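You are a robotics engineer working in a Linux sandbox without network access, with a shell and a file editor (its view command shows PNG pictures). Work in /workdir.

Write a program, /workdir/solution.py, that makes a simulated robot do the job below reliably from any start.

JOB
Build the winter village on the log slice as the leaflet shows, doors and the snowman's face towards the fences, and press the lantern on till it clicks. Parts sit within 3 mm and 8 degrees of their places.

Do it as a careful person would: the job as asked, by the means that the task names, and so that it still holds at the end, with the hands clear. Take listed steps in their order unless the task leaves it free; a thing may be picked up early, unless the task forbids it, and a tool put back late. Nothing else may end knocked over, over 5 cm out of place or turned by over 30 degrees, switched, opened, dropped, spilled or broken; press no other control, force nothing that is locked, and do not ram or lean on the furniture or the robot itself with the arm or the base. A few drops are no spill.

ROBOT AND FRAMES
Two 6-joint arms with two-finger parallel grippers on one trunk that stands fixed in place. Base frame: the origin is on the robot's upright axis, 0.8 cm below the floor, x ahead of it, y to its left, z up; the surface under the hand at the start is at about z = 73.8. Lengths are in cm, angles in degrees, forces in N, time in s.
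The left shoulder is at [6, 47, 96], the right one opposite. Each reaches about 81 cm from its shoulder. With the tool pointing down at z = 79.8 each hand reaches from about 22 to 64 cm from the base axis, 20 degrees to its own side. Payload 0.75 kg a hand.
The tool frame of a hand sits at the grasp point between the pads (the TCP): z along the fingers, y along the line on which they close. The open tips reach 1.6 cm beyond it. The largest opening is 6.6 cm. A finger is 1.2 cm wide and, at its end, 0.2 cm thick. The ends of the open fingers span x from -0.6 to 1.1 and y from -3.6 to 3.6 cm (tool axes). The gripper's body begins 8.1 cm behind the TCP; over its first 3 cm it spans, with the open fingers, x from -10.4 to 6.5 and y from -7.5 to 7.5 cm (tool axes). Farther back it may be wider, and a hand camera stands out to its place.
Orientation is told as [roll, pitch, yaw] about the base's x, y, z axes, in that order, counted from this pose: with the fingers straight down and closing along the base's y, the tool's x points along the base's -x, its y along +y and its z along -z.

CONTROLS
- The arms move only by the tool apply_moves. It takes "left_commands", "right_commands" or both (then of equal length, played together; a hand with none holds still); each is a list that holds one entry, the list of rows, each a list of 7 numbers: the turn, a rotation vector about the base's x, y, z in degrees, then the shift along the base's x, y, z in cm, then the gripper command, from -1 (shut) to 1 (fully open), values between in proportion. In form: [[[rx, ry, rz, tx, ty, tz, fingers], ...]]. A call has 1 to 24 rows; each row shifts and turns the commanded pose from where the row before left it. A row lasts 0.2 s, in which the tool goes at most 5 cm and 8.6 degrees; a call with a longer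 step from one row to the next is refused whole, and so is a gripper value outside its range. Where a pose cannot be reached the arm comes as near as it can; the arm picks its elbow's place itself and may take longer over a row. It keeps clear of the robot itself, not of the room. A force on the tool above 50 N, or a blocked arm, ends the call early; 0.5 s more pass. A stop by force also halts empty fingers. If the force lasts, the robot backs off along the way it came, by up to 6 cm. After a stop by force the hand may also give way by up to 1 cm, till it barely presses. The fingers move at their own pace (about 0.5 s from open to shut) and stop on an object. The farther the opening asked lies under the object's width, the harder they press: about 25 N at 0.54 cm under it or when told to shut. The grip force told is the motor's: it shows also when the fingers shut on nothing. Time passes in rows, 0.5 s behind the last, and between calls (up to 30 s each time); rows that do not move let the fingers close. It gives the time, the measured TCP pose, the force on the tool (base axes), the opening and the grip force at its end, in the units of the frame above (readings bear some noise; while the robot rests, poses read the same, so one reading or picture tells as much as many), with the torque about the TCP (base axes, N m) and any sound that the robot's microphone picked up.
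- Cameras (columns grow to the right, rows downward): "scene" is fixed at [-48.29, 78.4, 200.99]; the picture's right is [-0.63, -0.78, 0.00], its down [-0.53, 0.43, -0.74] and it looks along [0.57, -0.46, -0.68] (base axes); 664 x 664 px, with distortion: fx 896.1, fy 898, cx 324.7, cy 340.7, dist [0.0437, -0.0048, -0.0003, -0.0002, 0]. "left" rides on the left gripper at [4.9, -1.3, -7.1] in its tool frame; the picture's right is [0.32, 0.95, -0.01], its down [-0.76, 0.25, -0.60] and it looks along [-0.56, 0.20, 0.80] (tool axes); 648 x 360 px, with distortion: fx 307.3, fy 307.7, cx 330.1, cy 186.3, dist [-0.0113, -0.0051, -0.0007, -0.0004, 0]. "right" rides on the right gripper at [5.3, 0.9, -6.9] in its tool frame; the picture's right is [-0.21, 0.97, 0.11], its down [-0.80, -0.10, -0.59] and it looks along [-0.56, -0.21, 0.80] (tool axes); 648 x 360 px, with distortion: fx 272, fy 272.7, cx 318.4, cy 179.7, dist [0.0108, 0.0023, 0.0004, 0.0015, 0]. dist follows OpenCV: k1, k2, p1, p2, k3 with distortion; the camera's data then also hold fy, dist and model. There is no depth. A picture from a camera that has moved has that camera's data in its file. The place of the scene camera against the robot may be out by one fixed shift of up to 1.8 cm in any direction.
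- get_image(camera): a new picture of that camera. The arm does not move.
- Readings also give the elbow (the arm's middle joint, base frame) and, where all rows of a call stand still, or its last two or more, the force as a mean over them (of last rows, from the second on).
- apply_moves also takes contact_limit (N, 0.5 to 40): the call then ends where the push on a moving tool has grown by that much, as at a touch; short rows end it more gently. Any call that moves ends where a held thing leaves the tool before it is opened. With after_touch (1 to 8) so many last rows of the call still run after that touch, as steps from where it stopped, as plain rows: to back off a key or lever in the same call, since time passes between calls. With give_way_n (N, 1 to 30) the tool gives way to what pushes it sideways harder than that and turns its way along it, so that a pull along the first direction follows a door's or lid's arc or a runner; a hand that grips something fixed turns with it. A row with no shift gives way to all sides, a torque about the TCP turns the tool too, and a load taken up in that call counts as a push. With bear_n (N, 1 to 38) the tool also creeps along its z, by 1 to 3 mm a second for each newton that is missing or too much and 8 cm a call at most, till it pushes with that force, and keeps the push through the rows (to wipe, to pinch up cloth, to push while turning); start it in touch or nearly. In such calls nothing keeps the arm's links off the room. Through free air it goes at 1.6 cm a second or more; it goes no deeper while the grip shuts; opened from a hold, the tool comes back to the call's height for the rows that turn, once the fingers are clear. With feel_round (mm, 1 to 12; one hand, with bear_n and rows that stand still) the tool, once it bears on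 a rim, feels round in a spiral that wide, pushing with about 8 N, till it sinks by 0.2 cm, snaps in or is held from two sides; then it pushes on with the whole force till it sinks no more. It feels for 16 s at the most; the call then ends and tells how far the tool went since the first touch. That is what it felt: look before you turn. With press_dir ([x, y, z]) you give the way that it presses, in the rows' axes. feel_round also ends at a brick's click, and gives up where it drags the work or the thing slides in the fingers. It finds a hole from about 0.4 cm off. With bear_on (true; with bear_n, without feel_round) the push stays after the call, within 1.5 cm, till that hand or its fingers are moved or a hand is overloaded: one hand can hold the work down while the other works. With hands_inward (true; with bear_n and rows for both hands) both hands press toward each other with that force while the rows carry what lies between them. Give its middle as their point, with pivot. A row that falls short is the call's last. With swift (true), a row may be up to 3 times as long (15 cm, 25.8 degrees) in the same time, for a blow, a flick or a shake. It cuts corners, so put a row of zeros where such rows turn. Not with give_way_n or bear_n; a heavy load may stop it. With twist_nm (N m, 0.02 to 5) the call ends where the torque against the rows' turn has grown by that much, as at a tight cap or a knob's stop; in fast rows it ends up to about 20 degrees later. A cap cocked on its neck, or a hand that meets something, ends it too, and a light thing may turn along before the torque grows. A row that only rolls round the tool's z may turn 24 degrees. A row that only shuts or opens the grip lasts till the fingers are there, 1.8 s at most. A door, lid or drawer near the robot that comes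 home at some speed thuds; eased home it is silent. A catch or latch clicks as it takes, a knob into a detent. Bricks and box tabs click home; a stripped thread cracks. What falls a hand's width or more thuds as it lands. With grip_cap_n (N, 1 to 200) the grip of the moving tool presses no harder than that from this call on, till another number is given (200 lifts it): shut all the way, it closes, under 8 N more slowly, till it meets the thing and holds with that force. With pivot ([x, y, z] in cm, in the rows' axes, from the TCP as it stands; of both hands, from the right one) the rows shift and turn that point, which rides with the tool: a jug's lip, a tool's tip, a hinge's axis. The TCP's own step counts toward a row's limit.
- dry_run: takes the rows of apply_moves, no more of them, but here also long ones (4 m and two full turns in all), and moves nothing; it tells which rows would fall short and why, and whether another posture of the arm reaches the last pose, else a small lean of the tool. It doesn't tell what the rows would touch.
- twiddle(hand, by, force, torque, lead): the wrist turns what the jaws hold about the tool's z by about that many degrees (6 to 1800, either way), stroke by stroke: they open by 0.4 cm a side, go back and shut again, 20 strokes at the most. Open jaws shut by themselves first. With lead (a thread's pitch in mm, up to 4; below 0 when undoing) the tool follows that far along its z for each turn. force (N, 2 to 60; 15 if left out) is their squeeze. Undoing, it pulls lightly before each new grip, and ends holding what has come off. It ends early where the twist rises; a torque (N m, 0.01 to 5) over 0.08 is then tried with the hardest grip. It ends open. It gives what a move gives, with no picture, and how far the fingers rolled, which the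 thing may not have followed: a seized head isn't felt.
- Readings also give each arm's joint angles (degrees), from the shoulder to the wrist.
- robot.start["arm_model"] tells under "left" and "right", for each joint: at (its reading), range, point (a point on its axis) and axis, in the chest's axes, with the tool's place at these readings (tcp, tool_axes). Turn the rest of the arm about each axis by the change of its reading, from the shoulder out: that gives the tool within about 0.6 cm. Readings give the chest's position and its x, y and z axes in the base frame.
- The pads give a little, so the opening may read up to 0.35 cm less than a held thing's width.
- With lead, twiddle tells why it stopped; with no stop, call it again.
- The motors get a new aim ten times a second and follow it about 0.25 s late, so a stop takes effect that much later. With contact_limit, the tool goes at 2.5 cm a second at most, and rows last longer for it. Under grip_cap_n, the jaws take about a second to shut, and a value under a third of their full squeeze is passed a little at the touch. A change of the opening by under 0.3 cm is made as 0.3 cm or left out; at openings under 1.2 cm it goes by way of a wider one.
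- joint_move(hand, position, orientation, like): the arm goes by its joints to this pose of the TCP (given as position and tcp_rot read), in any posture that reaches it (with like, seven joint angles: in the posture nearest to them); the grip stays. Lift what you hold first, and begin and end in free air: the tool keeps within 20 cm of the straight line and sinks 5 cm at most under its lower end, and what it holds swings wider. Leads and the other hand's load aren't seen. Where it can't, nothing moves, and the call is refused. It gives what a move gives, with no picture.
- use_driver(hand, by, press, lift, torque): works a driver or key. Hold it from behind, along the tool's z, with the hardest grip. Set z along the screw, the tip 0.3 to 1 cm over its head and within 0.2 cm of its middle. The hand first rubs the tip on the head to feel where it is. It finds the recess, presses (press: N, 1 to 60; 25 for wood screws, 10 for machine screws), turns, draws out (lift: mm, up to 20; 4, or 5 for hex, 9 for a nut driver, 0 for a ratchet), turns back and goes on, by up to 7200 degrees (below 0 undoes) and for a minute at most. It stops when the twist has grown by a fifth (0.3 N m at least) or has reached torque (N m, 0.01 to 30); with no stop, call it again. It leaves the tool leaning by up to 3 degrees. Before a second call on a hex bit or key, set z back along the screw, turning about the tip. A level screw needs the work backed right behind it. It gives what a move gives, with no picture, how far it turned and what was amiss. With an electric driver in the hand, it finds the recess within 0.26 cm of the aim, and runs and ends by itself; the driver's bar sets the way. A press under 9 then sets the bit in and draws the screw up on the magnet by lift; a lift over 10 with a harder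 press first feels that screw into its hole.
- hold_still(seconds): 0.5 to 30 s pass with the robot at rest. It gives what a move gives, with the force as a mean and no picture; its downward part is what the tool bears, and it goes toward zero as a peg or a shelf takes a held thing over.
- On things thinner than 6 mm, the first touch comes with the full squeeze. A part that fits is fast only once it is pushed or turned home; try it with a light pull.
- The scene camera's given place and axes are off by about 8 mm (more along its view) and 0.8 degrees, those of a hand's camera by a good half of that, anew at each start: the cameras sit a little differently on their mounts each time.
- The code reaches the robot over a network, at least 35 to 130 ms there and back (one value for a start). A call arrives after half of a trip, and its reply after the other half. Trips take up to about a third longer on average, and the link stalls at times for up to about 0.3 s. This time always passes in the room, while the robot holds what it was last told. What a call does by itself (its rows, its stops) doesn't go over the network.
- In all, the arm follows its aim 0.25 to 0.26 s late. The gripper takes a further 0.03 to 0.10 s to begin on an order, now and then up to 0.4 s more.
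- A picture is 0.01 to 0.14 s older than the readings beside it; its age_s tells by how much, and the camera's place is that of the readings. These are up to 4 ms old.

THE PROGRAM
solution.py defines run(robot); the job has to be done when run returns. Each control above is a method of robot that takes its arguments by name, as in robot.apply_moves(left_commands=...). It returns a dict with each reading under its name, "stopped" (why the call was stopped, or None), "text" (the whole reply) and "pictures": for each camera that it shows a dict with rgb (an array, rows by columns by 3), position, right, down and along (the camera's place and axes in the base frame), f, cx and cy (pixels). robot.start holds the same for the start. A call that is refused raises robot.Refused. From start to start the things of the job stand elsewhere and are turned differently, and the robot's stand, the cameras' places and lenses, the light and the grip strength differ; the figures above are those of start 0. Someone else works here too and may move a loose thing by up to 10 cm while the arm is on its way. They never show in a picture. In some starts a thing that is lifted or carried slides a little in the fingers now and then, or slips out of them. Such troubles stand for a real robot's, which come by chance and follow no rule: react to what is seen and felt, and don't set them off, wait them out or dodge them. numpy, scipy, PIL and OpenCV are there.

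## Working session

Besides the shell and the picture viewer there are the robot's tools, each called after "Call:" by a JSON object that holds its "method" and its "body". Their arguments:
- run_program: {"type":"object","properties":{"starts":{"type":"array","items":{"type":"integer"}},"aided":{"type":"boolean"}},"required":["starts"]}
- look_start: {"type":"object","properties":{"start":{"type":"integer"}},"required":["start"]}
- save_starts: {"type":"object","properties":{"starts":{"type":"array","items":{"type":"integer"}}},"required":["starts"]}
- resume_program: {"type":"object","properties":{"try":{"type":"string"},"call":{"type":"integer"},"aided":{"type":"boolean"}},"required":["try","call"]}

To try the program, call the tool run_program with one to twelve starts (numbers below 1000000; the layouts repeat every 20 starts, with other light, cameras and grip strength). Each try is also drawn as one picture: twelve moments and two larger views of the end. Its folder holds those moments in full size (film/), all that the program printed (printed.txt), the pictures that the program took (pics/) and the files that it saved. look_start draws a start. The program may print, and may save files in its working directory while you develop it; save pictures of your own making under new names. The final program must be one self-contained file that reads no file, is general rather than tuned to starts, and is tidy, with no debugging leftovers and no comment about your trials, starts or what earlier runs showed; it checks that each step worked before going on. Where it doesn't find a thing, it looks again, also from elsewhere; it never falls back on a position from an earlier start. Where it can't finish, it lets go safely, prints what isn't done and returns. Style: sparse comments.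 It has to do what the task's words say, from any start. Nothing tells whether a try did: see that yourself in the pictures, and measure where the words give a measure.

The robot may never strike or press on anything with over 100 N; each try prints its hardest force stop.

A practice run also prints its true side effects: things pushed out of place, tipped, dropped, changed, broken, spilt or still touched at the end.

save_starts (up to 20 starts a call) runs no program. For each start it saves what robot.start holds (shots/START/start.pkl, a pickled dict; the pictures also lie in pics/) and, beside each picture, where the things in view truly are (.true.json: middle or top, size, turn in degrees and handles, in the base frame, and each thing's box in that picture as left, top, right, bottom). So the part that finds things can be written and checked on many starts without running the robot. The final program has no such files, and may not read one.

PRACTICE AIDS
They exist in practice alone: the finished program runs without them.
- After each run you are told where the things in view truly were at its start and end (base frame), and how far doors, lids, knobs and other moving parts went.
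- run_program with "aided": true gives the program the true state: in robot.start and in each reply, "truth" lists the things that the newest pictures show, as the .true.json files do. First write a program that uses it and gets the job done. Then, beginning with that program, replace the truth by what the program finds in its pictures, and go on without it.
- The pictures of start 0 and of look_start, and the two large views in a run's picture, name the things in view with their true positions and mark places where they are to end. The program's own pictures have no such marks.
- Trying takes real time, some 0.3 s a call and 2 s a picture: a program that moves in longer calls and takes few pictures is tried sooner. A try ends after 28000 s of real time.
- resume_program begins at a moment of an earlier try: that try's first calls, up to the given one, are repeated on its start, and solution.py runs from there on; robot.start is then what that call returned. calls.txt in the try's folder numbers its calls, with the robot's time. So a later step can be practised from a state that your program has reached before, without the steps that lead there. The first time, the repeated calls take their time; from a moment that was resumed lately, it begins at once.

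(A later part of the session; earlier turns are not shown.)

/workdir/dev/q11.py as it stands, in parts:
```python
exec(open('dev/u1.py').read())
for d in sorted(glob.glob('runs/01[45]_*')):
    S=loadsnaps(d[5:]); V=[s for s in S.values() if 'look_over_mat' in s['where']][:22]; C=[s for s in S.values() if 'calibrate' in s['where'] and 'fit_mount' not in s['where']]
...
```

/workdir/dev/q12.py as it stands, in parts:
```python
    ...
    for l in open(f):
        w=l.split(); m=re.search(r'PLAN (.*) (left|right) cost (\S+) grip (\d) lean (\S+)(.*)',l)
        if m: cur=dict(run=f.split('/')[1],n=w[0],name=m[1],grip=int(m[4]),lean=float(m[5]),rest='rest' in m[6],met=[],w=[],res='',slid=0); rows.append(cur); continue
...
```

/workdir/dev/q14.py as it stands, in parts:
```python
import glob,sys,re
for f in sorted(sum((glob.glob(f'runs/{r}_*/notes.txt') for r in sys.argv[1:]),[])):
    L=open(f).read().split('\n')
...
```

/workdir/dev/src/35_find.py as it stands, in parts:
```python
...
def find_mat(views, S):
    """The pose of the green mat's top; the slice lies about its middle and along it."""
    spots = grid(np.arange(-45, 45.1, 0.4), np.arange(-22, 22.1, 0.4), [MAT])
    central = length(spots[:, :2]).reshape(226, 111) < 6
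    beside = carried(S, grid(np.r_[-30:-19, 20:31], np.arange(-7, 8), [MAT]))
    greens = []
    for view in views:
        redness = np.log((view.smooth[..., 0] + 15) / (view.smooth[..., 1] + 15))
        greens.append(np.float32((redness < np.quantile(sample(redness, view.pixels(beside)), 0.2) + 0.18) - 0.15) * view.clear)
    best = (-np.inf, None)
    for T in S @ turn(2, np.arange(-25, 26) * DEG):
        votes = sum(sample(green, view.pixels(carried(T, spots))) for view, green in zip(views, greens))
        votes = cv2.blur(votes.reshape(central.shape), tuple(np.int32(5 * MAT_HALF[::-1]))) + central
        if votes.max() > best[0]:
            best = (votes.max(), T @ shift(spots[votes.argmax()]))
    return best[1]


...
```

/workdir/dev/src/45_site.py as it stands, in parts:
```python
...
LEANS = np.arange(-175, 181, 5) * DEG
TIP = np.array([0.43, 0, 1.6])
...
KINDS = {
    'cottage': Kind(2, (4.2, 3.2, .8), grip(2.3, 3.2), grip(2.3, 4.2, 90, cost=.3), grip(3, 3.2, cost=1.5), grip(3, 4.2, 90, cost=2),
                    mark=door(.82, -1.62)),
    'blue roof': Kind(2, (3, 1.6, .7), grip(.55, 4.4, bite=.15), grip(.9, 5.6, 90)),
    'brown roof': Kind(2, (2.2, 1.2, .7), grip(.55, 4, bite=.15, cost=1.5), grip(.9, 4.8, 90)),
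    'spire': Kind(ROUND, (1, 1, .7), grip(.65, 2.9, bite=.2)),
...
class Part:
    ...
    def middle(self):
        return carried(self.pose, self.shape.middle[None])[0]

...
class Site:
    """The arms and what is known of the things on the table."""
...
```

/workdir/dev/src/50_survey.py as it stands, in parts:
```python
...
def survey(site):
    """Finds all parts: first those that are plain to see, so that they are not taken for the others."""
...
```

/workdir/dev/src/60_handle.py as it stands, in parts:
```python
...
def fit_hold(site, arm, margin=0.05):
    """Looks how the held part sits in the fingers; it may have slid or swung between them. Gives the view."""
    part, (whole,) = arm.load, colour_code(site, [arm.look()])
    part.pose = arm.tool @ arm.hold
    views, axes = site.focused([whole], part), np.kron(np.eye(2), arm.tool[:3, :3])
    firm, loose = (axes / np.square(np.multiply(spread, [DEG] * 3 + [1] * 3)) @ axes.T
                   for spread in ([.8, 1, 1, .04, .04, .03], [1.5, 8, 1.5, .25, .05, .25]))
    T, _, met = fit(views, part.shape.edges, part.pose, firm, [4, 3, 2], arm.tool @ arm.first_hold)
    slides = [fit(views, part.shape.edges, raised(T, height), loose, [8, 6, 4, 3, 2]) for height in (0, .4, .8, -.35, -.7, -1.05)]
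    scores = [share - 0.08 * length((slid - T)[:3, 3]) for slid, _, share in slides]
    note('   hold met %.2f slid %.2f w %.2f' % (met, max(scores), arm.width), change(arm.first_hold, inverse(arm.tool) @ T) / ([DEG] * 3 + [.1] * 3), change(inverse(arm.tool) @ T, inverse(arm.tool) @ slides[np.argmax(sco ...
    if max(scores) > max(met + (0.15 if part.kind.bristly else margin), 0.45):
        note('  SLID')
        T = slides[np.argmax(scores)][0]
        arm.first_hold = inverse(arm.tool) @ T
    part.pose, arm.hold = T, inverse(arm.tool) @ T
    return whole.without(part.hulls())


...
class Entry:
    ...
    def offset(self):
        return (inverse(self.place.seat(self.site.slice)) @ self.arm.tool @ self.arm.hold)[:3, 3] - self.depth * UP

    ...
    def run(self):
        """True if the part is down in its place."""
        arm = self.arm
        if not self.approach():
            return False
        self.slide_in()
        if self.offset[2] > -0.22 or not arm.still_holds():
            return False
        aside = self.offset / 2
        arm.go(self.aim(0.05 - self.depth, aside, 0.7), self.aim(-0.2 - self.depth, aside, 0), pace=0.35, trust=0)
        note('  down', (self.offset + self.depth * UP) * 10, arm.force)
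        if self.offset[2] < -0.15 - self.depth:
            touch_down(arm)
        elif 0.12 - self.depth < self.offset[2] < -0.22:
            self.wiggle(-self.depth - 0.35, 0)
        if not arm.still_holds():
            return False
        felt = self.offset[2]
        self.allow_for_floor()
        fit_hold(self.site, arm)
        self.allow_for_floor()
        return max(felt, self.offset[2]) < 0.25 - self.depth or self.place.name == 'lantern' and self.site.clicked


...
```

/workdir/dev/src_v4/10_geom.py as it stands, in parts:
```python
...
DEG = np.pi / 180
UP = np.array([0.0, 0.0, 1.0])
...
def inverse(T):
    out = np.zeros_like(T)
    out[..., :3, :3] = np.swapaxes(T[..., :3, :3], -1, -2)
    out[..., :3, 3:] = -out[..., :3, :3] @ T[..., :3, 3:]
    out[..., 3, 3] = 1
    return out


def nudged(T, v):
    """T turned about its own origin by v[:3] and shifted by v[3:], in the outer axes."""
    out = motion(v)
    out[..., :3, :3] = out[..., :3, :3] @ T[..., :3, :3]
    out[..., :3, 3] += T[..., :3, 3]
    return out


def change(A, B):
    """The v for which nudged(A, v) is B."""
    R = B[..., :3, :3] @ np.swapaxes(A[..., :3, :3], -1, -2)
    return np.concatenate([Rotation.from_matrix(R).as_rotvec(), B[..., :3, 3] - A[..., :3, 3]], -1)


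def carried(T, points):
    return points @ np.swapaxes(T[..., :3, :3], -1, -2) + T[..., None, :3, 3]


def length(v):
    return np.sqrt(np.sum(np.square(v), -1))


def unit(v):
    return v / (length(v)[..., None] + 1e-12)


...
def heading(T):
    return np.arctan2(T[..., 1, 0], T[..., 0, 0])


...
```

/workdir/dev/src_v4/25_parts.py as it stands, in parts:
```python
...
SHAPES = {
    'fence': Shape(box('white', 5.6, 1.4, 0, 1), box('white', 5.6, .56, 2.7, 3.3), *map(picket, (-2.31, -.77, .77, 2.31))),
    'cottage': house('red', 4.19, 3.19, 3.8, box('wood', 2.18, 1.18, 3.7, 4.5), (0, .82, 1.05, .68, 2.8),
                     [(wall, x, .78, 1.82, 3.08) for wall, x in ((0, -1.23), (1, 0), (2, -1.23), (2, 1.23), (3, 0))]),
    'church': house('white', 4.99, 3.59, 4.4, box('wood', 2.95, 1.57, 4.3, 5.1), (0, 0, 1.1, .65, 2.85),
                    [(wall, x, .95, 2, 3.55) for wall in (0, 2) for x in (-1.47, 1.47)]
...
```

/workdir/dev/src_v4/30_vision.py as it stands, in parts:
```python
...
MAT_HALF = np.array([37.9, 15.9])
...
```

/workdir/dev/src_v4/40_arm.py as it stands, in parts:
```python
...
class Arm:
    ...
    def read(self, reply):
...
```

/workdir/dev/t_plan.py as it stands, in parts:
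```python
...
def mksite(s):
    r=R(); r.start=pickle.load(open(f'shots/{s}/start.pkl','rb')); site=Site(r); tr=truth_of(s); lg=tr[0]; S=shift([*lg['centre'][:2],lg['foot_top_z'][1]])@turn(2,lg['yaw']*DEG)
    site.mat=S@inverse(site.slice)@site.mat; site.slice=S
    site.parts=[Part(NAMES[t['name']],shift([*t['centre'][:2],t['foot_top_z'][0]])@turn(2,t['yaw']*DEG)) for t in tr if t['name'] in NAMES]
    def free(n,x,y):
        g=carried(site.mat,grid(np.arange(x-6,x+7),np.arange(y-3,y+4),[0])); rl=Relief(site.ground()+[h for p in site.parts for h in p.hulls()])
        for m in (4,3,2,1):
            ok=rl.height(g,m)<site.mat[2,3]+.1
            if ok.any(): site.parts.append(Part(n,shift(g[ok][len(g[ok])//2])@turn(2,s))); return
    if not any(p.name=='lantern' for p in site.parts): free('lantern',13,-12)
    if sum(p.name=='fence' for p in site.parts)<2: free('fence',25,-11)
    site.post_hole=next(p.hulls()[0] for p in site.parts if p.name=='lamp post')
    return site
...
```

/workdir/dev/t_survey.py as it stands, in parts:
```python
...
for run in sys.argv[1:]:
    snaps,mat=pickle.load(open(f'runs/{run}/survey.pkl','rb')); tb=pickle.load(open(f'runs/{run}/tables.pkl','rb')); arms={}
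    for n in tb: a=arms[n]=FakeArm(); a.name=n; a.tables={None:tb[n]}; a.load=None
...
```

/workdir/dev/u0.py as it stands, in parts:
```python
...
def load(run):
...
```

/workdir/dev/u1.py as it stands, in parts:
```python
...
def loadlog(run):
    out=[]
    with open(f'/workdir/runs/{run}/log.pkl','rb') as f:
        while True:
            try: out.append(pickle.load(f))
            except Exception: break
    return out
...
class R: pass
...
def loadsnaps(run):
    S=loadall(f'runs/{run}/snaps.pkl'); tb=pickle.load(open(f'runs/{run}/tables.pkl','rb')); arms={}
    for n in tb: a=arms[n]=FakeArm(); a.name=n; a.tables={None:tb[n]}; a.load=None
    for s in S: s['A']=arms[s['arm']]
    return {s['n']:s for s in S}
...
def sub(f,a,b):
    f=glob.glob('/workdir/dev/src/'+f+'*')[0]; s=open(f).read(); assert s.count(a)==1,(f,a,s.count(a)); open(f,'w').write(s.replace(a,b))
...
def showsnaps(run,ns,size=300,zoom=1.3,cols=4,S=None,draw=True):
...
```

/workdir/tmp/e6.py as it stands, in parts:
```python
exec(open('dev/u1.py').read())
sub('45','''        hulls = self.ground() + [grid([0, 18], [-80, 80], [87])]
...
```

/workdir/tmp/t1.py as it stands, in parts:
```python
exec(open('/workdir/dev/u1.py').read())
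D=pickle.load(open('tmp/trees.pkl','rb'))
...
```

```bash
cd /workdir && python3 - <<'EOF'
exec(open('dev/u1.py').read())
sub('35','''        votes = cv2.blur(votes.reshape(central.shape), tuple(np.int32(5 * MAT_HALF[::-1]))) + central
''','''        votes = np.where(central, cv2.blur(votes.reshape(central.shape), tuple(np.int32(5 * MAT_HALF[::-1]))), -np.inf)
''')
EOF
echo 016_start70 016_start76 | OMP_NUM_THREADS=1 xargs -P2 -n1 python3 dev/replay.py; dev/nt 016_start70 640 700 "slice 0" | cut -c1-110 | head -50;  python3 - <<'EOF'
exec(open('dev/u1.py').read())
S=loadsnaps('016_start70')
showsnaps('016_start70',[551,555,557,563,567,569,575,586,598,610],size=300,zoom=2.2,cols=5,S=S)
EOF
```

```text
016_start70 882
016_start76 873
 640 at mouth [-0.02 0.21 7.22] [ 0.41 -0.04 5.29] way [-0.58 -0.82] [-0.09 0.06 0.3 ]
 641 pecked [-0.9 -1.32 -1.94] [ 2. -3. 4.5]
 642 pecked [-1.39 -1.65 -5.19] [-11.4 9.9 1.3]
 643 down [1.63 0.44 2.04] [-0.5 1.3 9.2]
 644 wiggled [ 2.84 2.45 -4.95] [ 10.2 -10.7 1.2]
 645 hold met 0.83 slid 0.86 w 1.56 [-0.17 0.01 0.03 -0. 0.05 -0.03] [-0.22 -0.01 0.09 0.26 0.02 -0.43]
 645 RESULT lantern attempt 9
 647 hold met 0.73 slid 0.70 w 1.56 [-0.11 0.32 0.04 0.11 0.03 0.04] [ 0.57 1.79 -0.06 1.34 -0.51 -1.12]
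 649 hold met 0.86 slid 0.87 w 1.56 [-0.13 0.12 0.04 0.06 0.14 0.04] [-0.41 0.24 0.05 -0.06 0.09 0.19]
 651 touched 3.39 [-9.8 18.4 4. ]
 652 touched 1.37 [-4.7 8.3 5.5]
 658 track lantern met 0.57 judge 1.17 [ 1.91 -0.3 -0.4 -3.19 2.34 1.67]
 658 sits lantern [ 137.61 -139.9 -77.55] tilt 1.08 turned 1.12
 668 track lamp post met 0.76 judge 1.40 [-0.6 0.14 0.98 0.54 0.46 1.14]
 668 sits lamp post [-0.18 0.12 -0.69] tilt 0.37 turned 0.12
 668 PLAN lantern left cost 1.99 grip 0 lean -5.00 
 670 track lantern met 0.82 judge 1.19 [-0.06 0.05 -0.15 0.22 2.89 -0.07]
 672 track lantern met 0.78 judge 1.27 [-0.02 0.02 -0.11 -0.18 -0.18 -0.04]
 674 track lantern met 0.83 judge 1.42 [ 0.04 0.06 0.23 -0.18 0.5 0.24]
 675 gripped 1.52 miss [-1.54 2.15 -2.03]
 678 hold met 0.81 slid 0.88 w 1.52 [ 0.13 1.64 0.04 0.08 0.47 -0.17] [-0.26 0.17 -0.04 0.71 -0.08 -1.3 ]
 678 SLID
 680 hold met 0.89 slid 0.91 w 1.52 [ 0.14 -0.36 0.01 -0.17 -0.01 0.1 ] [ 0.28 -0.05 0.01 -0.04 -0.06 0.06]
 680 track lamp post met 0.74 judge 0.94 [ 0. 0.01 -0. -0.07 0.02 -0.03]
 682 hold met 0.79 slid 0.82 w 1.52 [-0.03 -0.59 0.02 -0.24 0.09 0.07] [-0.23 -0.13 -0.05 -0.37 0.11 0.56]
 682 track lamp post met 0.80 judge 0.95 [-0.11 -0.03 -0. -0.05 0.03 0.01]
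 684 hold met 0.68 slid 0.72 w 1.52 [-0.08 -0.8 0.01 -0.36 0.04 0.03] [-0.29 -0.8 -0.09 -0.94 0.19 1.22]
 684 track lamp post met 0.80 judge 1.02 [ 0.02 0.08 -0. 0.05 -0.04 0.02]
 685 at mouth [0.67 1.14 6.81] [0.54 1.91 5.01] way [0.58 0.82] [-0.06 -0.47 0.17]
 686 pecked [-0.46 0.92 -1.64] [ 3.8 -2.5 4.7]
 687 pecked [-1.55 0.06 -5.33] [-6.1 7.2 3.3]
 688 down [ 1.07 -0.68 -1.27] [-1.5 1.7 5.7]
 689 hold met 0.63 slid 0.70 w 1.52 [ 0. -0.46 0.02 -0.22 0.05 0.08] [-0.7 -1.18 -0.06 -1.32 0.35 1.53]
 689 SLID
 689 RESULT lantern attempt 0
 695 track lantern met 0.61 judge 1.34 [ 0.35 1.51 -0.33 -0.87 0.36 1.4 ]
 695 sits lantern [-0.02 0.36 0.4 ] tilt 1.10 turned 0.53
 697 track lantern met 0.71 judge 1.44 [-0.02 -0.06 -0. 0.21 0.21 -0.22]
 699 track lantern met 0.72 judge 1.38 [-0.06 -0.05 -0.04 -0.14 -0.34 -0.36]
```

View /workdir/tmp/a.jpg

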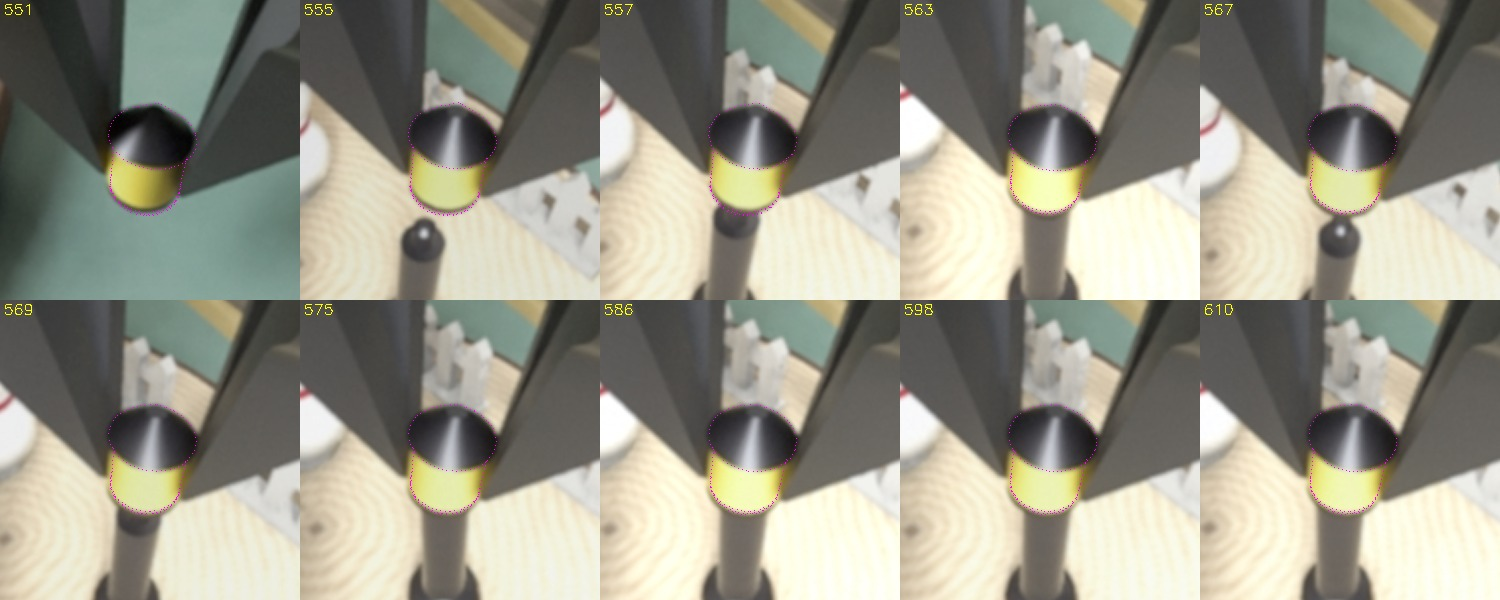

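```bash
cd /workdir && cat > dev/q15.py <<'EOF'
exec(open('dev/u1.py').read())
import re
rows=[]
for f in sorted(sum((glob.glob(f'runs/{r}_*/notes.txt') for r in sys.argv[1:]),[])):
    L=open(f).read().split('\n')
    for i,l in enumerate(L):
        m=re.search(r'PLAN (.*) (left|right) cost (\S+) grip (\d) lean (\S+)(.*)',l)
        if m and m[1] in KINDS: name,g,lean,arm=m[1],int(m[4]),float(m[5]),m[2]; k=0
        m=re.search(r'hold met (\S+) slid (\S+) w (\S+) \[(.*)\] \[(.*)\]',l)
        if not m: continue
        k+=1
        if 'SLID' not in L[i+1]: continue
        G=KINDS[name].grasps[0,g,np.argmin(abs(LEANS-lean*DEG))]; H=inverse(G); v=np.array(m[5].split(),float)*([DEG]*3+[.1]*3)
        M=nudged(H,v)@G; d=carried(M,TIP[None]-[0,0,.5])[0]-TIP+[0,0,.5]; up=H[:3,2]; c=carried(H,SHAPES[name].middle[None]); dc=(carried(M,c)-c)[0]; los=unit(c[0]-[5.1,0,-7])
        rows.append((float(m[2])-float(m[1]),f.split('/')[1][1:].replace('_start','/'),l.split()[0],name[-6:].replace(' ',''),int(lean),k,float(m[1]),float(m[2]),10*d@up,10*d@np.cross([0,1,0],up),v[1]/DEG,10*dc@los,10*length(dc-(dc@los)*los)))
print(len(rows))
for r in sorted(rows,reverse=True):
    if r[0]>.2 or np.hypot(r[8],r[9])>2.2: print('%s %s %s L%d k%d %.2f>%.2f up%.1f hor%.1f sw%.0f los%.1f perp%.1f'%r[1:])
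EOF
python3 dev/q15.py 014 015 016 | paste - - | cut -c1-170
```

```text
392	15/54 680 hat L25 k1 0.10>0.73 up-0.8 hor3.3 sw1 los3.1 perp1.4
16/76 511 antern L10 k1 0.11>0.73 up1.5 hor2.1 sw-0 los0.2 perp2.7	15/58 236 church L5 k1 0.33>0.83 up-4.9 hor-0.2 sw-1 los4.0 perp2.8
14/25 340 eroof L30 k6 0.33>0.82 up-3.2 hor-1.1 sw-7 los-0.4 perp3.6	14/37 635 hat L35 k1 0.29>0.77 up-3.7 hor-2.1 sw-0 los-0.2 perp4.3
16/73 264 church L20 k2 0.26>0.74 up-3.3 hor0.9 sw0 los2.8 perp1.9	14/36 221 church L5 k2 0.24>0.72 up-6.0 hor0.0 sw-1 los5.0 perp3.2
16/63 164 ottage L20 k3 0.36>0.79 up-4.3 hor-0.1 sw-1 los2.9 perp3.2	16/60 168 ottage L20 k3 0.35>0.77 up-5.9 hor-0.8 sw-1 los3.4 perp4.9
14/36 438 hat L35 k1 0.28>0.68 up-2.2 hor0.2 sw-1 los1.2 perp1.8	14/23 467 ppost L5 k1 0.40>0.80 up-4.7 hor4.2 sw1 los6.3 perp0.7
14/22 289 eroof L0 k2 0.49>0.88 up-1.8 hor0.4 sw-1 los1.7 perp0.7	14/28 316 tower L10 k1 0.46>0.84 up2.0 hor0.1 sw1 los-1.4 perp1.3
16/60 196 ottage L5 k2 0.44>0.80 up-4.4 hor0.2 sw-3 los3.9 perp2.0	16/67 559 ppost L5 k5 0.45>0.80 up1.2 hor-0.4 sw4 los-1.1 perp0.5
16/63 160 ottage L20 k1 0.48>0.82 up-7.2 hor-0.2 sw-0 los4.7 perp5.5	15/54 718 ppost L5 k5 0.35>0.67 up-0.7 hor-0.1 sw5 los0.6 perp0.4
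15/49 256 church L0 k6 0.41>0.73 up-4.1 hor1.0 sw1 los4.0 perp1.2	16/61 997 church L15 k2 0.37>0.68 up-3.2 hor0.2 sw1 los2.4 perp2.1
15/41 583 fir L5 k5 0.46>0.77 up-2.0 hor-0.0 sw4 los2.4 perp0.4	14/34 126 fence L0 k5 0.28>0.58 up2.2 hor0.1 sw4 los-2.2 perp0.7
15/51 277 nroof L5 k5 0.61>0.90 up0.2 hor-0.0 sw2 los0.0 perp0.3	16/71 426 hat L15 k1 0.46>0.75 up-1.9 hor1.3 sw-0 los2.3 perp0.5
15/40 704 spruce L5 k1 0.45>0.72 up3.0 hor-2.3 sw1 los-3.7 perp0.3	16/73 511 ppost L10 k5 0.29>0.55 up2.2 hor-1.6 sw5 los-2.5 perp0.3
16/73 567 fir L5 k5 0.51>0.77 up1.0 hor-1.7 sw4 los-1.1 perp0.4	15/47 647 ppost L5 k5 0.53>0.79 up-0.2 hor-0.8 sw3 los-0.2 perp0.7
16/70 272 tower L25 k1 0.56>0.81 up1.0 hor0.1 sw-1 los-0.5 perp1.0	15/59 656 spruce L35 k2 0.40>0.65 up6.0 hor-3.8 sw-17 los-7.6 perp1.9
15/49 254 church L0 k5 0.49>0.74 up0.1 hor-0.1 sw-4 los-0.0 perp0.2	15/54 728 ppost L5 k8 0.31>0.55 up2.1 hor-1.3 sw5 los-2.3 perp0.3
15/49 574 antern L5 k2 0.61>0.85 up2.0 hor-1.3 sw1 los-2.4 perp0.4	14/25 672 fir L-30 k1 0.44>0.67 up1.0 hor0.9 sw-1 los-1.0 perp0.7
16/61 1077 nroof L0 k8 0.67>0.90 up0.6 hor-0.5 sw-2 los-0.8 perp0.2	15/47 201 fence L15 k5 0.49>0.72 up0.2 hor0.2 sw5 los-0.6 perp0.4
15/59 543 fir L5 k2 0.41>0.63 up4.2 hor-2.4 sw-1 los-4.9 perp0.9	14/25 171 ottage L20 k2 0.46>0.68 up-1.5 hor1.1 sw1 los1.8 perp0.5
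16/60 404 nbody L10 k5 0.56>0.78 up1.4 hor-0.5 sw1 los-1.4 perp0.6	15/47 699 antern L25 k2 0.35>0.57 up0.6 hor0.4 sw17 los0.6 perp0.7
16/61 914 fence L0 k2 0.30>0.51 up-3.0 hor-0.4 sw-1 los2.5 perp1.7	16/60 523 antern L25 k2 0.45>0.66 up-2.7 hor1.7 sw7 los3.2 perp1.3
15/58 516 antern L10 k4 0.66>0.87 up-1.1 hor1.1 sw-1 los1.5 perp0.3	14/32 460 hat L15 k1 0.63>0.84 up-1.8 hor1.3 sw0 los2.2 perp0.6
14/28 699 spruce L10 k8 0.53>0.74 up1.1 hor-0.1 sw3 los-0.5 perp1.3	16/70 557 antern L10 k4 0.61>0.80 up-2.4 hor2.8 sw-3 los3.6 perp0.5
15/59 608 spruce L0 k5 0.38>0.57 up-12.1 hor-0.2 sw-4 los9.5 perp7.6	15/56 536 antern L10 k5 0.50>0.68 up-2.1 hor3.0 sw-3 los3.4 perp1.0
14/25 235 tower L0 k2 0.50>0.68 up-3.5 hor0.2 sw-0 los3.1 perp1.6	15/59 666 spruce L35 k6 0.30>0.48 up-5.7 hor0.9 sw4 los3.4 perp4.5
16/61 922 fence L0 k5 0.39>0.55 up-4.6 hor-0.4 sw0 los3.9 perp2.5	14/37 367 spire L-5 k2 0.62>0.77 up2.5 hor-0.9 sw-2 los-2.9 perp0.4
16/71 495 antern L0 k3 0.65>0.79 up-3.1 hor1.7 sw-0 los3.6 perp0.1	16/65 603 antern L10 k5 0.52>0.66 up-2.3 hor2.9 sw-3 los3.6 perp0.8
14/36 624 fir L-40 k20 0.39>0.53 up-5.4 hor0.2 sw-3 los5.3 perp0.3	16/73 473 hat L5 k2 0.63>0.76 up-2.3 hor-0.1 sw-5 los2.0 perp1.1
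15/49 571 antern L5 k1 0.67>0.80 up-2.1 hor1.8 sw-2 los2.7 perp0.5	14/37 760 fir L5 k5 0.57>0.70 up5.0 hor-2.5 sw-0 los-5.4 perp1.5
15/54 758 antern L40 k5 0.60>0.72 up-2.7 hor3.8 sw6 los4.7 perp1.7	15/47 672 antern L0 k1 0.61>0.73 up-2.7 hor-1.1 sw-5 los1.7 perp2.4
14/37 688 antern L0 k1 0.76>0.88 up-2.3 hor1.8 sw-2 los2.9 perp0.3	16/63 551 antern L0 k1 0.68>0.79 up2.0 hor-1.0 sw-1 los-2.2 perp0.3
14/36 512 antern L10 k9 0.54>0.65 up-1.3 hor1.8 sw-2 los2.1 perp0.7	14/22 565 fir L-30 k2 0.71>0.82 up2.8 hor-0.4 sw-1 los-2.8 perp0.7
15/55 158 fence L0 k2 0.44>0.54 up-3.6 hor0.1 sw-1 los3.2 perp1.5	16/73 540 antern L10 k5 0.50>0.60 up-2.1 hor1.6 sw1 los2.6 perp0.3
14/25 338 eroof L30 k5 0.52>0.62 up3.3 hor1.5 sw7 los0.8 perp3.8	14/37 365 spire L-5 k1 0.67>0.76 up-2.2 hor0.8 sw2 los2.5 perp0.4
14/36 590 fir L-40 k6 0.50>0.59 up-6.1 hor0.7 sw-4 los5.9 perp0.8	16/63 106 fence L0 k2 0.61>0.69 up2.2 hor-0.7 sw-1 los-2.2 perp0.5
15/59 128 fence L0 k2 0.67>0.75 up-3.9 hor0.7 sw-1 los3.8 perp1.1	15/54 747 antern L40 k2 0.51>0.59 up2.3 hor-3.2 sw-6 los-4.0 perp1.4
16/63 554 antern L0 k2 0.72>0.79 up-4.9 hor2.5 sw2 los5.6 perp0.7	15/47 674 antern L0 k2 0.74>0.81 up3.9 hor-2.2 sw-6 los-4.6 perp0.9
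14/33 509 antern L10 k5 0.59>0.66 up-1.8 hor2.3 sw-3 los2.8 perp0.8	15/54 147 fence L15 k2 0.62>0.69 up-2.9 hor0.6 sw-0 los2.6 perp1.5
14/39 798 spruce L0 k5 0.56>0.63 up-2.3 hor1.5 sw-1 los2.6 perp0.2	14/37 750 fir L5 k1 0.71>0.77 up-3.6 hor1.7 sw1 los4.0 perp1.2
14/34 138 fence L0 k9 0.58>0.64 up2.7 hor-0.5 sw-0 los-2.6 perp1.0	14/33 690 fir L-30 k4 0.72>0.78 up-2.6 hor-0.2 sw2 los2.7 perp0.3
14/23 653 spruce L5 k4 0.61>0.67 up-3.3 hor1.6 sw2 los3.8 perp0.5	14/36 787 spruce L20 k2 0.65>0.71 up-1.9 hor1.5 sw1 los2.5 perp0.8
14/38 603 spruce L5 k2 0.72>0.77 up2.1 hor-1.0 sw-1 los-2.4 perp0.5	14/34 667 spruce L5 k1 0.76>0.81 up-3.9 hor1.8 sw1 los4.3 perp1.1
14/34 563 antern L40 k1 0.58>0.63 up-0.7 hor2.4 sw-1 los2.5 perp0.2	14/38 601 spruce L5 k1 0.75>0.79 up-2.3 hor1.0 sw1 los2.4 perp0.6
16/61 1060 nroof L0 k1 0.83>0.85 up-2.7 hor1.2 sw2 los3.0 perp0.6	14/34 116 fence L0 k1 0.64>0.66 up-3.2 hor0.3 sw0 los3.0 perp1.2
```

```bash
cd /workdir && dev/nt 016_start76 501 545 "slice 0|track lamp" | cut -c1-120; dev/nt 016_start70 740 800 | cut -c1-120 | head -24; for a in "61 1211" "61 1367" "60 301" "65 213" "67 258"; do set -- $a; echo "-- $1"; dev/nt 016_start$1 $(($2+1)) $(($2+32)) "slice 0|refit|front" | cut -c1-110 | head -5; done
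```

```text
 501 sits lamp post [ 0.08 -0.28 -0.2 ] tilt 0.06 turned 0.31
 501 PLAN lantern left cost 1.19 grip 0 lean 10.00 
 503 track lantern met 0.81 judge 1.40 [-0.03 0.05 0.34 1.12 -0.17 -0.19]
 505 track lantern met 0.85 judge 1.58 [-0.06 0.07 0.64 0.31 -0.34 -0.41]
 507 track lantern met 0.71 judge 1.29 [-0.19 -0.02 1.5 0.22 -0.03 -0.42]
 508 gripped 1.49 miss [ 1.01 -1.86 2.03]
 511 hold met 0.11 slid 0.73 w 1.49 [-0.15 0.09 0.04 -0.27 -0.58 -0.04] [ 1.44 -0.13 -0.24 -2.37 0.6 -1.12]
 511 SLID
 513 hold met 0.72 slid 0.75 w 1.49 [-0.13 0.08 0.06 0.1 0.1 -0.08] [-0.97 -0.34 0.12 0.24 0.3 -0.52]
 515 hold met 0.72 slid 0.73 w 1.49 [-0.1 0.16 0.04 0.13 0.09 -0.09] [-0.73 0.15 0.03 0.64 0.18 -0.83]
 517 hold met 0.68 slid 0.69 w 1.49 [-0.3 -0.17 0.11 -0.04 0.19 -0.05] [-0.08 -0.41 0. -0.36 0.01 0.3 ]
 517 at mouth [ 0.31 -0.52 6.02] [ 0.31 -0.52 6.02] way [0.01 1. ] [-0.64 0.25 0.12]
 518 pecked [0.16 0.24 0.26] [ 2.2 -1. 4.3]
 519 pecked [ 0.45 1.28 -2.75] [-13.2 8. 2. ]
 520 down [2.04 2.7 5.09] [ 1.6 -0.9 10.6]
 521 wiggled [ 3.86 4.93 -2.66] [-2.3 0.4 12.6]
 522 hold met 0.66 slid 0.78 w 1.49 [-0.25 -0.29 0.07 -0.08 0.17 -0.05] [-1.16 -2.4 0.13 -1.72 0.56 1.15]
 522 SLID
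 524 hold met 0.79 slid 0.72 w 1.49 [-0.26 -0.1 -0.02 -0.09 0.04 0.07] [ 0.07 3.27 -0.01 2.52 -0.24 -1.8 ]
 526 hold met 0.76 slid 0.78 w 1.49 [-0.3 -0.19 0.04 -0.14 0.06 0.08] [-0.25 -0.13 0.09 -0.13 0.09 0.12]
 528 hold met 0.77 slid 0.78 w 1.49 [-0.33 -0.25 0.06 -0.15 0.05 0.06] [-0.44 0.06 0.1 -0.04 0.15 0.09]
 528 at mouth [0.3 0.29 5.62] [0.3 0.29 5.62] way [ 1. -0.01] [-0.1 -0.21 -0.12]
 529 pecked [ 0.75 -0.49 -3.76] [-8.7 5.1 0.7]
 530 pecked [ 1.23 0.67 -3.63] [ 6.8 -4.4 5.9]
 531 down [4.84 2.09 3.84] [ 4. -3.3 11.3]
 532 wiggled [ 5.02 5.4 -3.09] [ 6.4 -4.6 1.3]
 533 hold met 0.76 slid 0.78 w 1.49 [-0.26 -0.28 0.03 -0.15 0.06 0.07] [-0.37 -0.03 0.04 -0.15 0.1 0.19]
 535 hold met 0.78 slid 0.72 w 1.49 [-0.34 -0.26 0.06 -0.15 0.05 0.05] [ 0.13 3.44 -0. 2.56 -0.26 -1.77]
 537 hold met 0.78 slid 0.70 w 1.49 [-0.23 -0.15 -0. -0.09 0.03 0.05] [-0.08 3.26 -0.02 2.52 -0.22 -1.8 ]
 539 hold met 0.77 slid 0.76 w 1.49 [-0.27 -0.26 0.04 -0.15 0.06 0.06] [-0.39 0.06 0.09 -0.03 0.15 0.07]
 539 at mouth [ 0.81 -0.07 5.07] [ 0.81 -0.07 5.07] way [-1. 0.01] [-0.31 0.25 0.01]
 540 pecked [ 1.49 0.3 -0.29] [ 3.1 -1.8 3.4]
 541 pecked [ 0.8 0.62 -3.58] [ 6.3 -4.2 7.6]
 542 down [1.02 1.44 4.22] [-1. 0.5 7.5]
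 543 wiggled [ 3.07 3.5 -3.43] [-3.2 0.4 8.7]
 544 hold met 0.75 slid 0.75 w 1.49 [-0.28 -0.29 0.04 -0.15 0.06 0.04] [-0.57 -0.09 0.09 -0.1 0.2 0.1 ]
 740 track fir met 0.81 judge 2.20 [ 0.27 -0.92 0.46 -1.17 0.23 0.52]
 740 sits fir [0.74 0.02 0.38] tilt 0.60 turned 0.70
 740 PLAN fir right cost 20.25 grip 1 lean -30.00 
 744 track fir met 0.36 judge 0.66 [ 0.1 -0.01 0.14 0.14 -0.16 -0.08]
 756 search fir 16 1.73 (array([ 56.02, -23. , 73.1 ]), np.float64(0.9999957558904736))
 756 refit 0.65 0.69 [ 0.27 0.25 -39.32 0.07 0.18 0.11] 1.94
 756 refit 0.66 0.68 [-0.13 0.01 25.5 0.03 -0.08 -0.17] 1.89
 756 sure 1.90
 756 sits fir [254.35 -63.89 -15.57] tilt 0.32 turned 0.52
 756 PLAN fir right cost 20.23 grip 1 lean -30.00 
 759 track fir met 0.38 judge 0.91 [ 0.07 0.03 -0.16 0.82 0.06 -0.08]
 761 track fir met 0.70 judge 1.97 [ 0.03 0.03 0.16 -0.54 -0.05 -0.24]
 763 track fir met 0.65 judge 1.10 [ 0.1 0.05 0.21 0.15 0.43 -0.18]
 764 gripped 3.58 miss [-1.08 -0.53 0.88]
 767 hold met 0.67 slid 0.73 w 3.58 [-0.12 0.1 -0.09 -0.22 -0.14 -0. ] [-0.22 -0.41 -0.13 -1.82 0.14 1.76]
 769 hold met 0.76 slid 0.70 w 3.58 [-0.09 -0.18 -0.08 -0.17 0. -0.03] [ 0.2 -0.63 0.12 -0.07 -0.12 -0.92]
 771 hold met 0.80 slid 0.73 w 3.58 [-0.08 -0.11 -0.07 -0.32 -0.08 -0.02] [-0.06 -0.17 0.01 -1.29 -0.03 1.34]
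 773 hold met 0.75 slid 0.77 w 3.58 [-0.15 -0.03 -0.12 -0.29 -0.03 -0.02] [-0.08 -0.18 0.01 -0.76 -0.07 0.64]
 773 at mouth [ 0.65 -1.09 0.13] [ 0.65 -1.09 0.13] way [ 0.84 -0.55] [-0.24 0.3 0.06]
 774 slid in [ 0.27 -1.37 -2.48] [0.2 1.8 2.6]
 775 pushed [ 1.14 -1.57 -3.47] [-14.9 -17.2 4.2]
 776 down [ 1.14 -1.11 -0.92] [-16.9 -19.5 3.9]
 777 hold met 0.75 slid 0.78 w 3.58 [-0.12 -0.08 -0.12 -0.22 -0.03 0.03] [-0.01 -0.06 -0.01 -0.3 -0.07 0.11]
 777 RESULT fir attempt 0
-- 61
1213 track hat met 0.00 judge 0.00 [0. 0. 0. 0. 0. 0.]
1225 search hat 16 0.28 (array([ 44.48, -33.84, 74.93]), np.float64(-0.23552453372451926))
1236 search hat 4 0.00 (array([ 44.08, -32.81, 73.85]), np.float64(0.9999974609625968))
1236 sure 1.76
1236 sits hat [316.51 -43.18 -80.2 ] tilt 0.30 turned 4.04
-- 61
1369 track fir met 0.41 judge 0.00 [-0.01 -0.25 -0.19 -0.22 0.67 -0.07]
1381 search fir 16 0.56 (array([40.53, 34.31, 73.88]), np.float64(0.9999944598061021))
1381 sure 1.51
1381 sits fir [-212.07 -26.03 -15.41] tilt 0.39 turned 0.26
1381 PLAN fir left cost 0.07 grip 0 lean 5.00 
-- 60
 304 track blue roof met 0.05 judge 0.00 [ 0. 0.01 -22.33 15.16 -11.29 0. ]
 316 search blue roof 16 1.98 (array([52.03, 26.61, 74.95]), np.float64(0.9999977084227152))
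 316 sure 2.73
 316 sits blue roof [-228.28 12.31 -60.47] tilt 0.23 turned 18.03
 316 PLAN blue roof left cost 4.64 grip 0 lean -15.00 
-- 65
 216 track church met 0.06 judge 0.00 [-0.01 -0. -0.37 -0.26 0.4 -0.01]
 228 search church 16 1.61 (array([59.37, 33.41, 74.51]), np.float64(0.9999740238406257))
 228 sure 1.57
 228 sits church [-273.46 44.97 -16.17] tilt 0.57 turned 93.26
 228 PLAN church left cost 1.85 grip 0 lean 15.00 
-- 67
 260 track church met 0.03 judge 0.00 [ 0.01 0.01 0.17 0.01 -0.35 -0. ]
 272 search church 16 2.19 (array([60.75, 29.1 , 73.84]), np.float64(0.9999948347099573))
 272 sure 2.21
 272 sits church [-206.79 11.18 -16.09] tilt 0.18 turned 112.02
 272 PLAN church left cost 1.91 grip 0 lean 0.00 
```

```bash
cd /workdir && cat > tmp/e7.py <<'EOF'
exec(open('dev/u1.py').read())
sub('60','''    scores = [share - 0.08 * length((slid - T)[:3, 3]) for slid, _, share in slides]
''','''    pinch = carried(inverse(T) @ arm.tool, TIP[None] - 0.5 * UP)
    scores = [share - length(carried(slid - T, pinch)[0] * [.9, .9, .08]) for slid, _, share in slides]
''')
sub('60','''        return max(felt, self.offset[2]) < 0.25 - self.depth or self.place.name == 'lantern' and self.site.clicked
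''','''        short = max(felt, self.offset[2]) + self.depth
        return short < min(0.25 + 0.04 * self.attempt, self.depth / 2) or self.place.name == 'lantern' and self.site.clicked
''')
EOF
python3 tmp/e7.py; python3 - <<'EOF'
exec(open('/workdir/dev/u1.py').read())
import os; os.chdir('/workdir')
for d in sorted(glob.glob('runs/01[45]_*'))[10:16]:
    r=R(); r.start=pickle.load(open(d+'/log.pkl','rb'))[2]; site=Site(r); snaps,mat=pickle.load(open(d+'/survey.pkl','rb'))
    a,b=inverse(site.slice)@site.mat,inverse(snaps[0]['slice'])@mat
    print(d[-2:],np.round(change(b,a)[2:5]/[DEG,1,1]),end='; ')
for s in range(20):
    r=R(); r.start=pickle.load(open(f'shots/{s}/start.pkl','rb')); site=Site(r); a=inverse(site.slice)@site.mat; print(s,round(heading(a)/DEG),a[:2,3],end='; ')
EOF
grep -h " mat \[" runs/016_*/notes.txt | cut -c18- | tr -s ' ' | paste - - - -
```

```text
38 [-0. -0.  0.]; 39 [-0. -1. -1.]; 40 [12.  5. -1.]; 41 [-1.  0.  0.]; 44 [-0. -0.  0.]; 46 [-0. -0. -0.]; 0 11 [ 0.67 -0.28]; 1 -14 [ 1.94 -1.31]; 2 -7 [ 2.18 -0.27]; 3 17 [-0.57 -0.18]; 4 10 [-1.31 -0.64]; 5 1 [ 1.43 -1.58]; 6 -14 [-2.81  1.11]; 7 16 [-2.23 -0.22]; 8 0 [-1.4  0.4]; 9 -9 [-1.32  0.61]; 10 -14 [-2.62 -1.41]; 11 14 [-1.75 -2.08]; 12 -14 [-0.58 -1.5 ]; 13 -20 [-3.88 -0.72]; 14 4 [-2.88 -1.81]; 15 -17 [ 0.99 -1.56]; 16 11 [2.63 0.1 ]; 17 12 [1.76 0.37]; 18 -15 [1.07 0.13]; 19 11 [-0.98 -0.19];  mat [ 0. 0. -0. 0.47 -0.31 0. ]	 mat [ 0. 0. 25. 3.81 -47.56 -0. ]	 mat [ 0. 0. -25. -3.54 43.97 0. ]	 mat [ 0. 0. 0. 0.34 -1.22 -0. ]
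 mat [ 0. 0. 1. -0.02 -0. -0. ]	 mat [ 0. 0. 1. -0.45 -0.34 -0. ]	 mat [ 0. 0. -0. 0.4 -0.8 -0. ]	 mat [ 0. 0. -1. 0.21 -0.79 -0. ]
 mat [ 0. 0. -0. 0.08 -0.8 -0. ]	 mat [ 0. 0. 1. 0.04 -0.43 -0. ]	 mat [ 0. 0. 0. 0.18 -0.78 0. ]	 mat [ 0. 0. -0. 0.35 0.44 -0. ]
 mat [ 0. 0. -0. 0.44 -0.36 -0. ]			
```

```bash
cd /workdir && cat dev/src/*.py dev/rec.py > solution.py && python3 -c "import ast;ast.parse(open('solution.py').read())"
```

```text
(no output)
```

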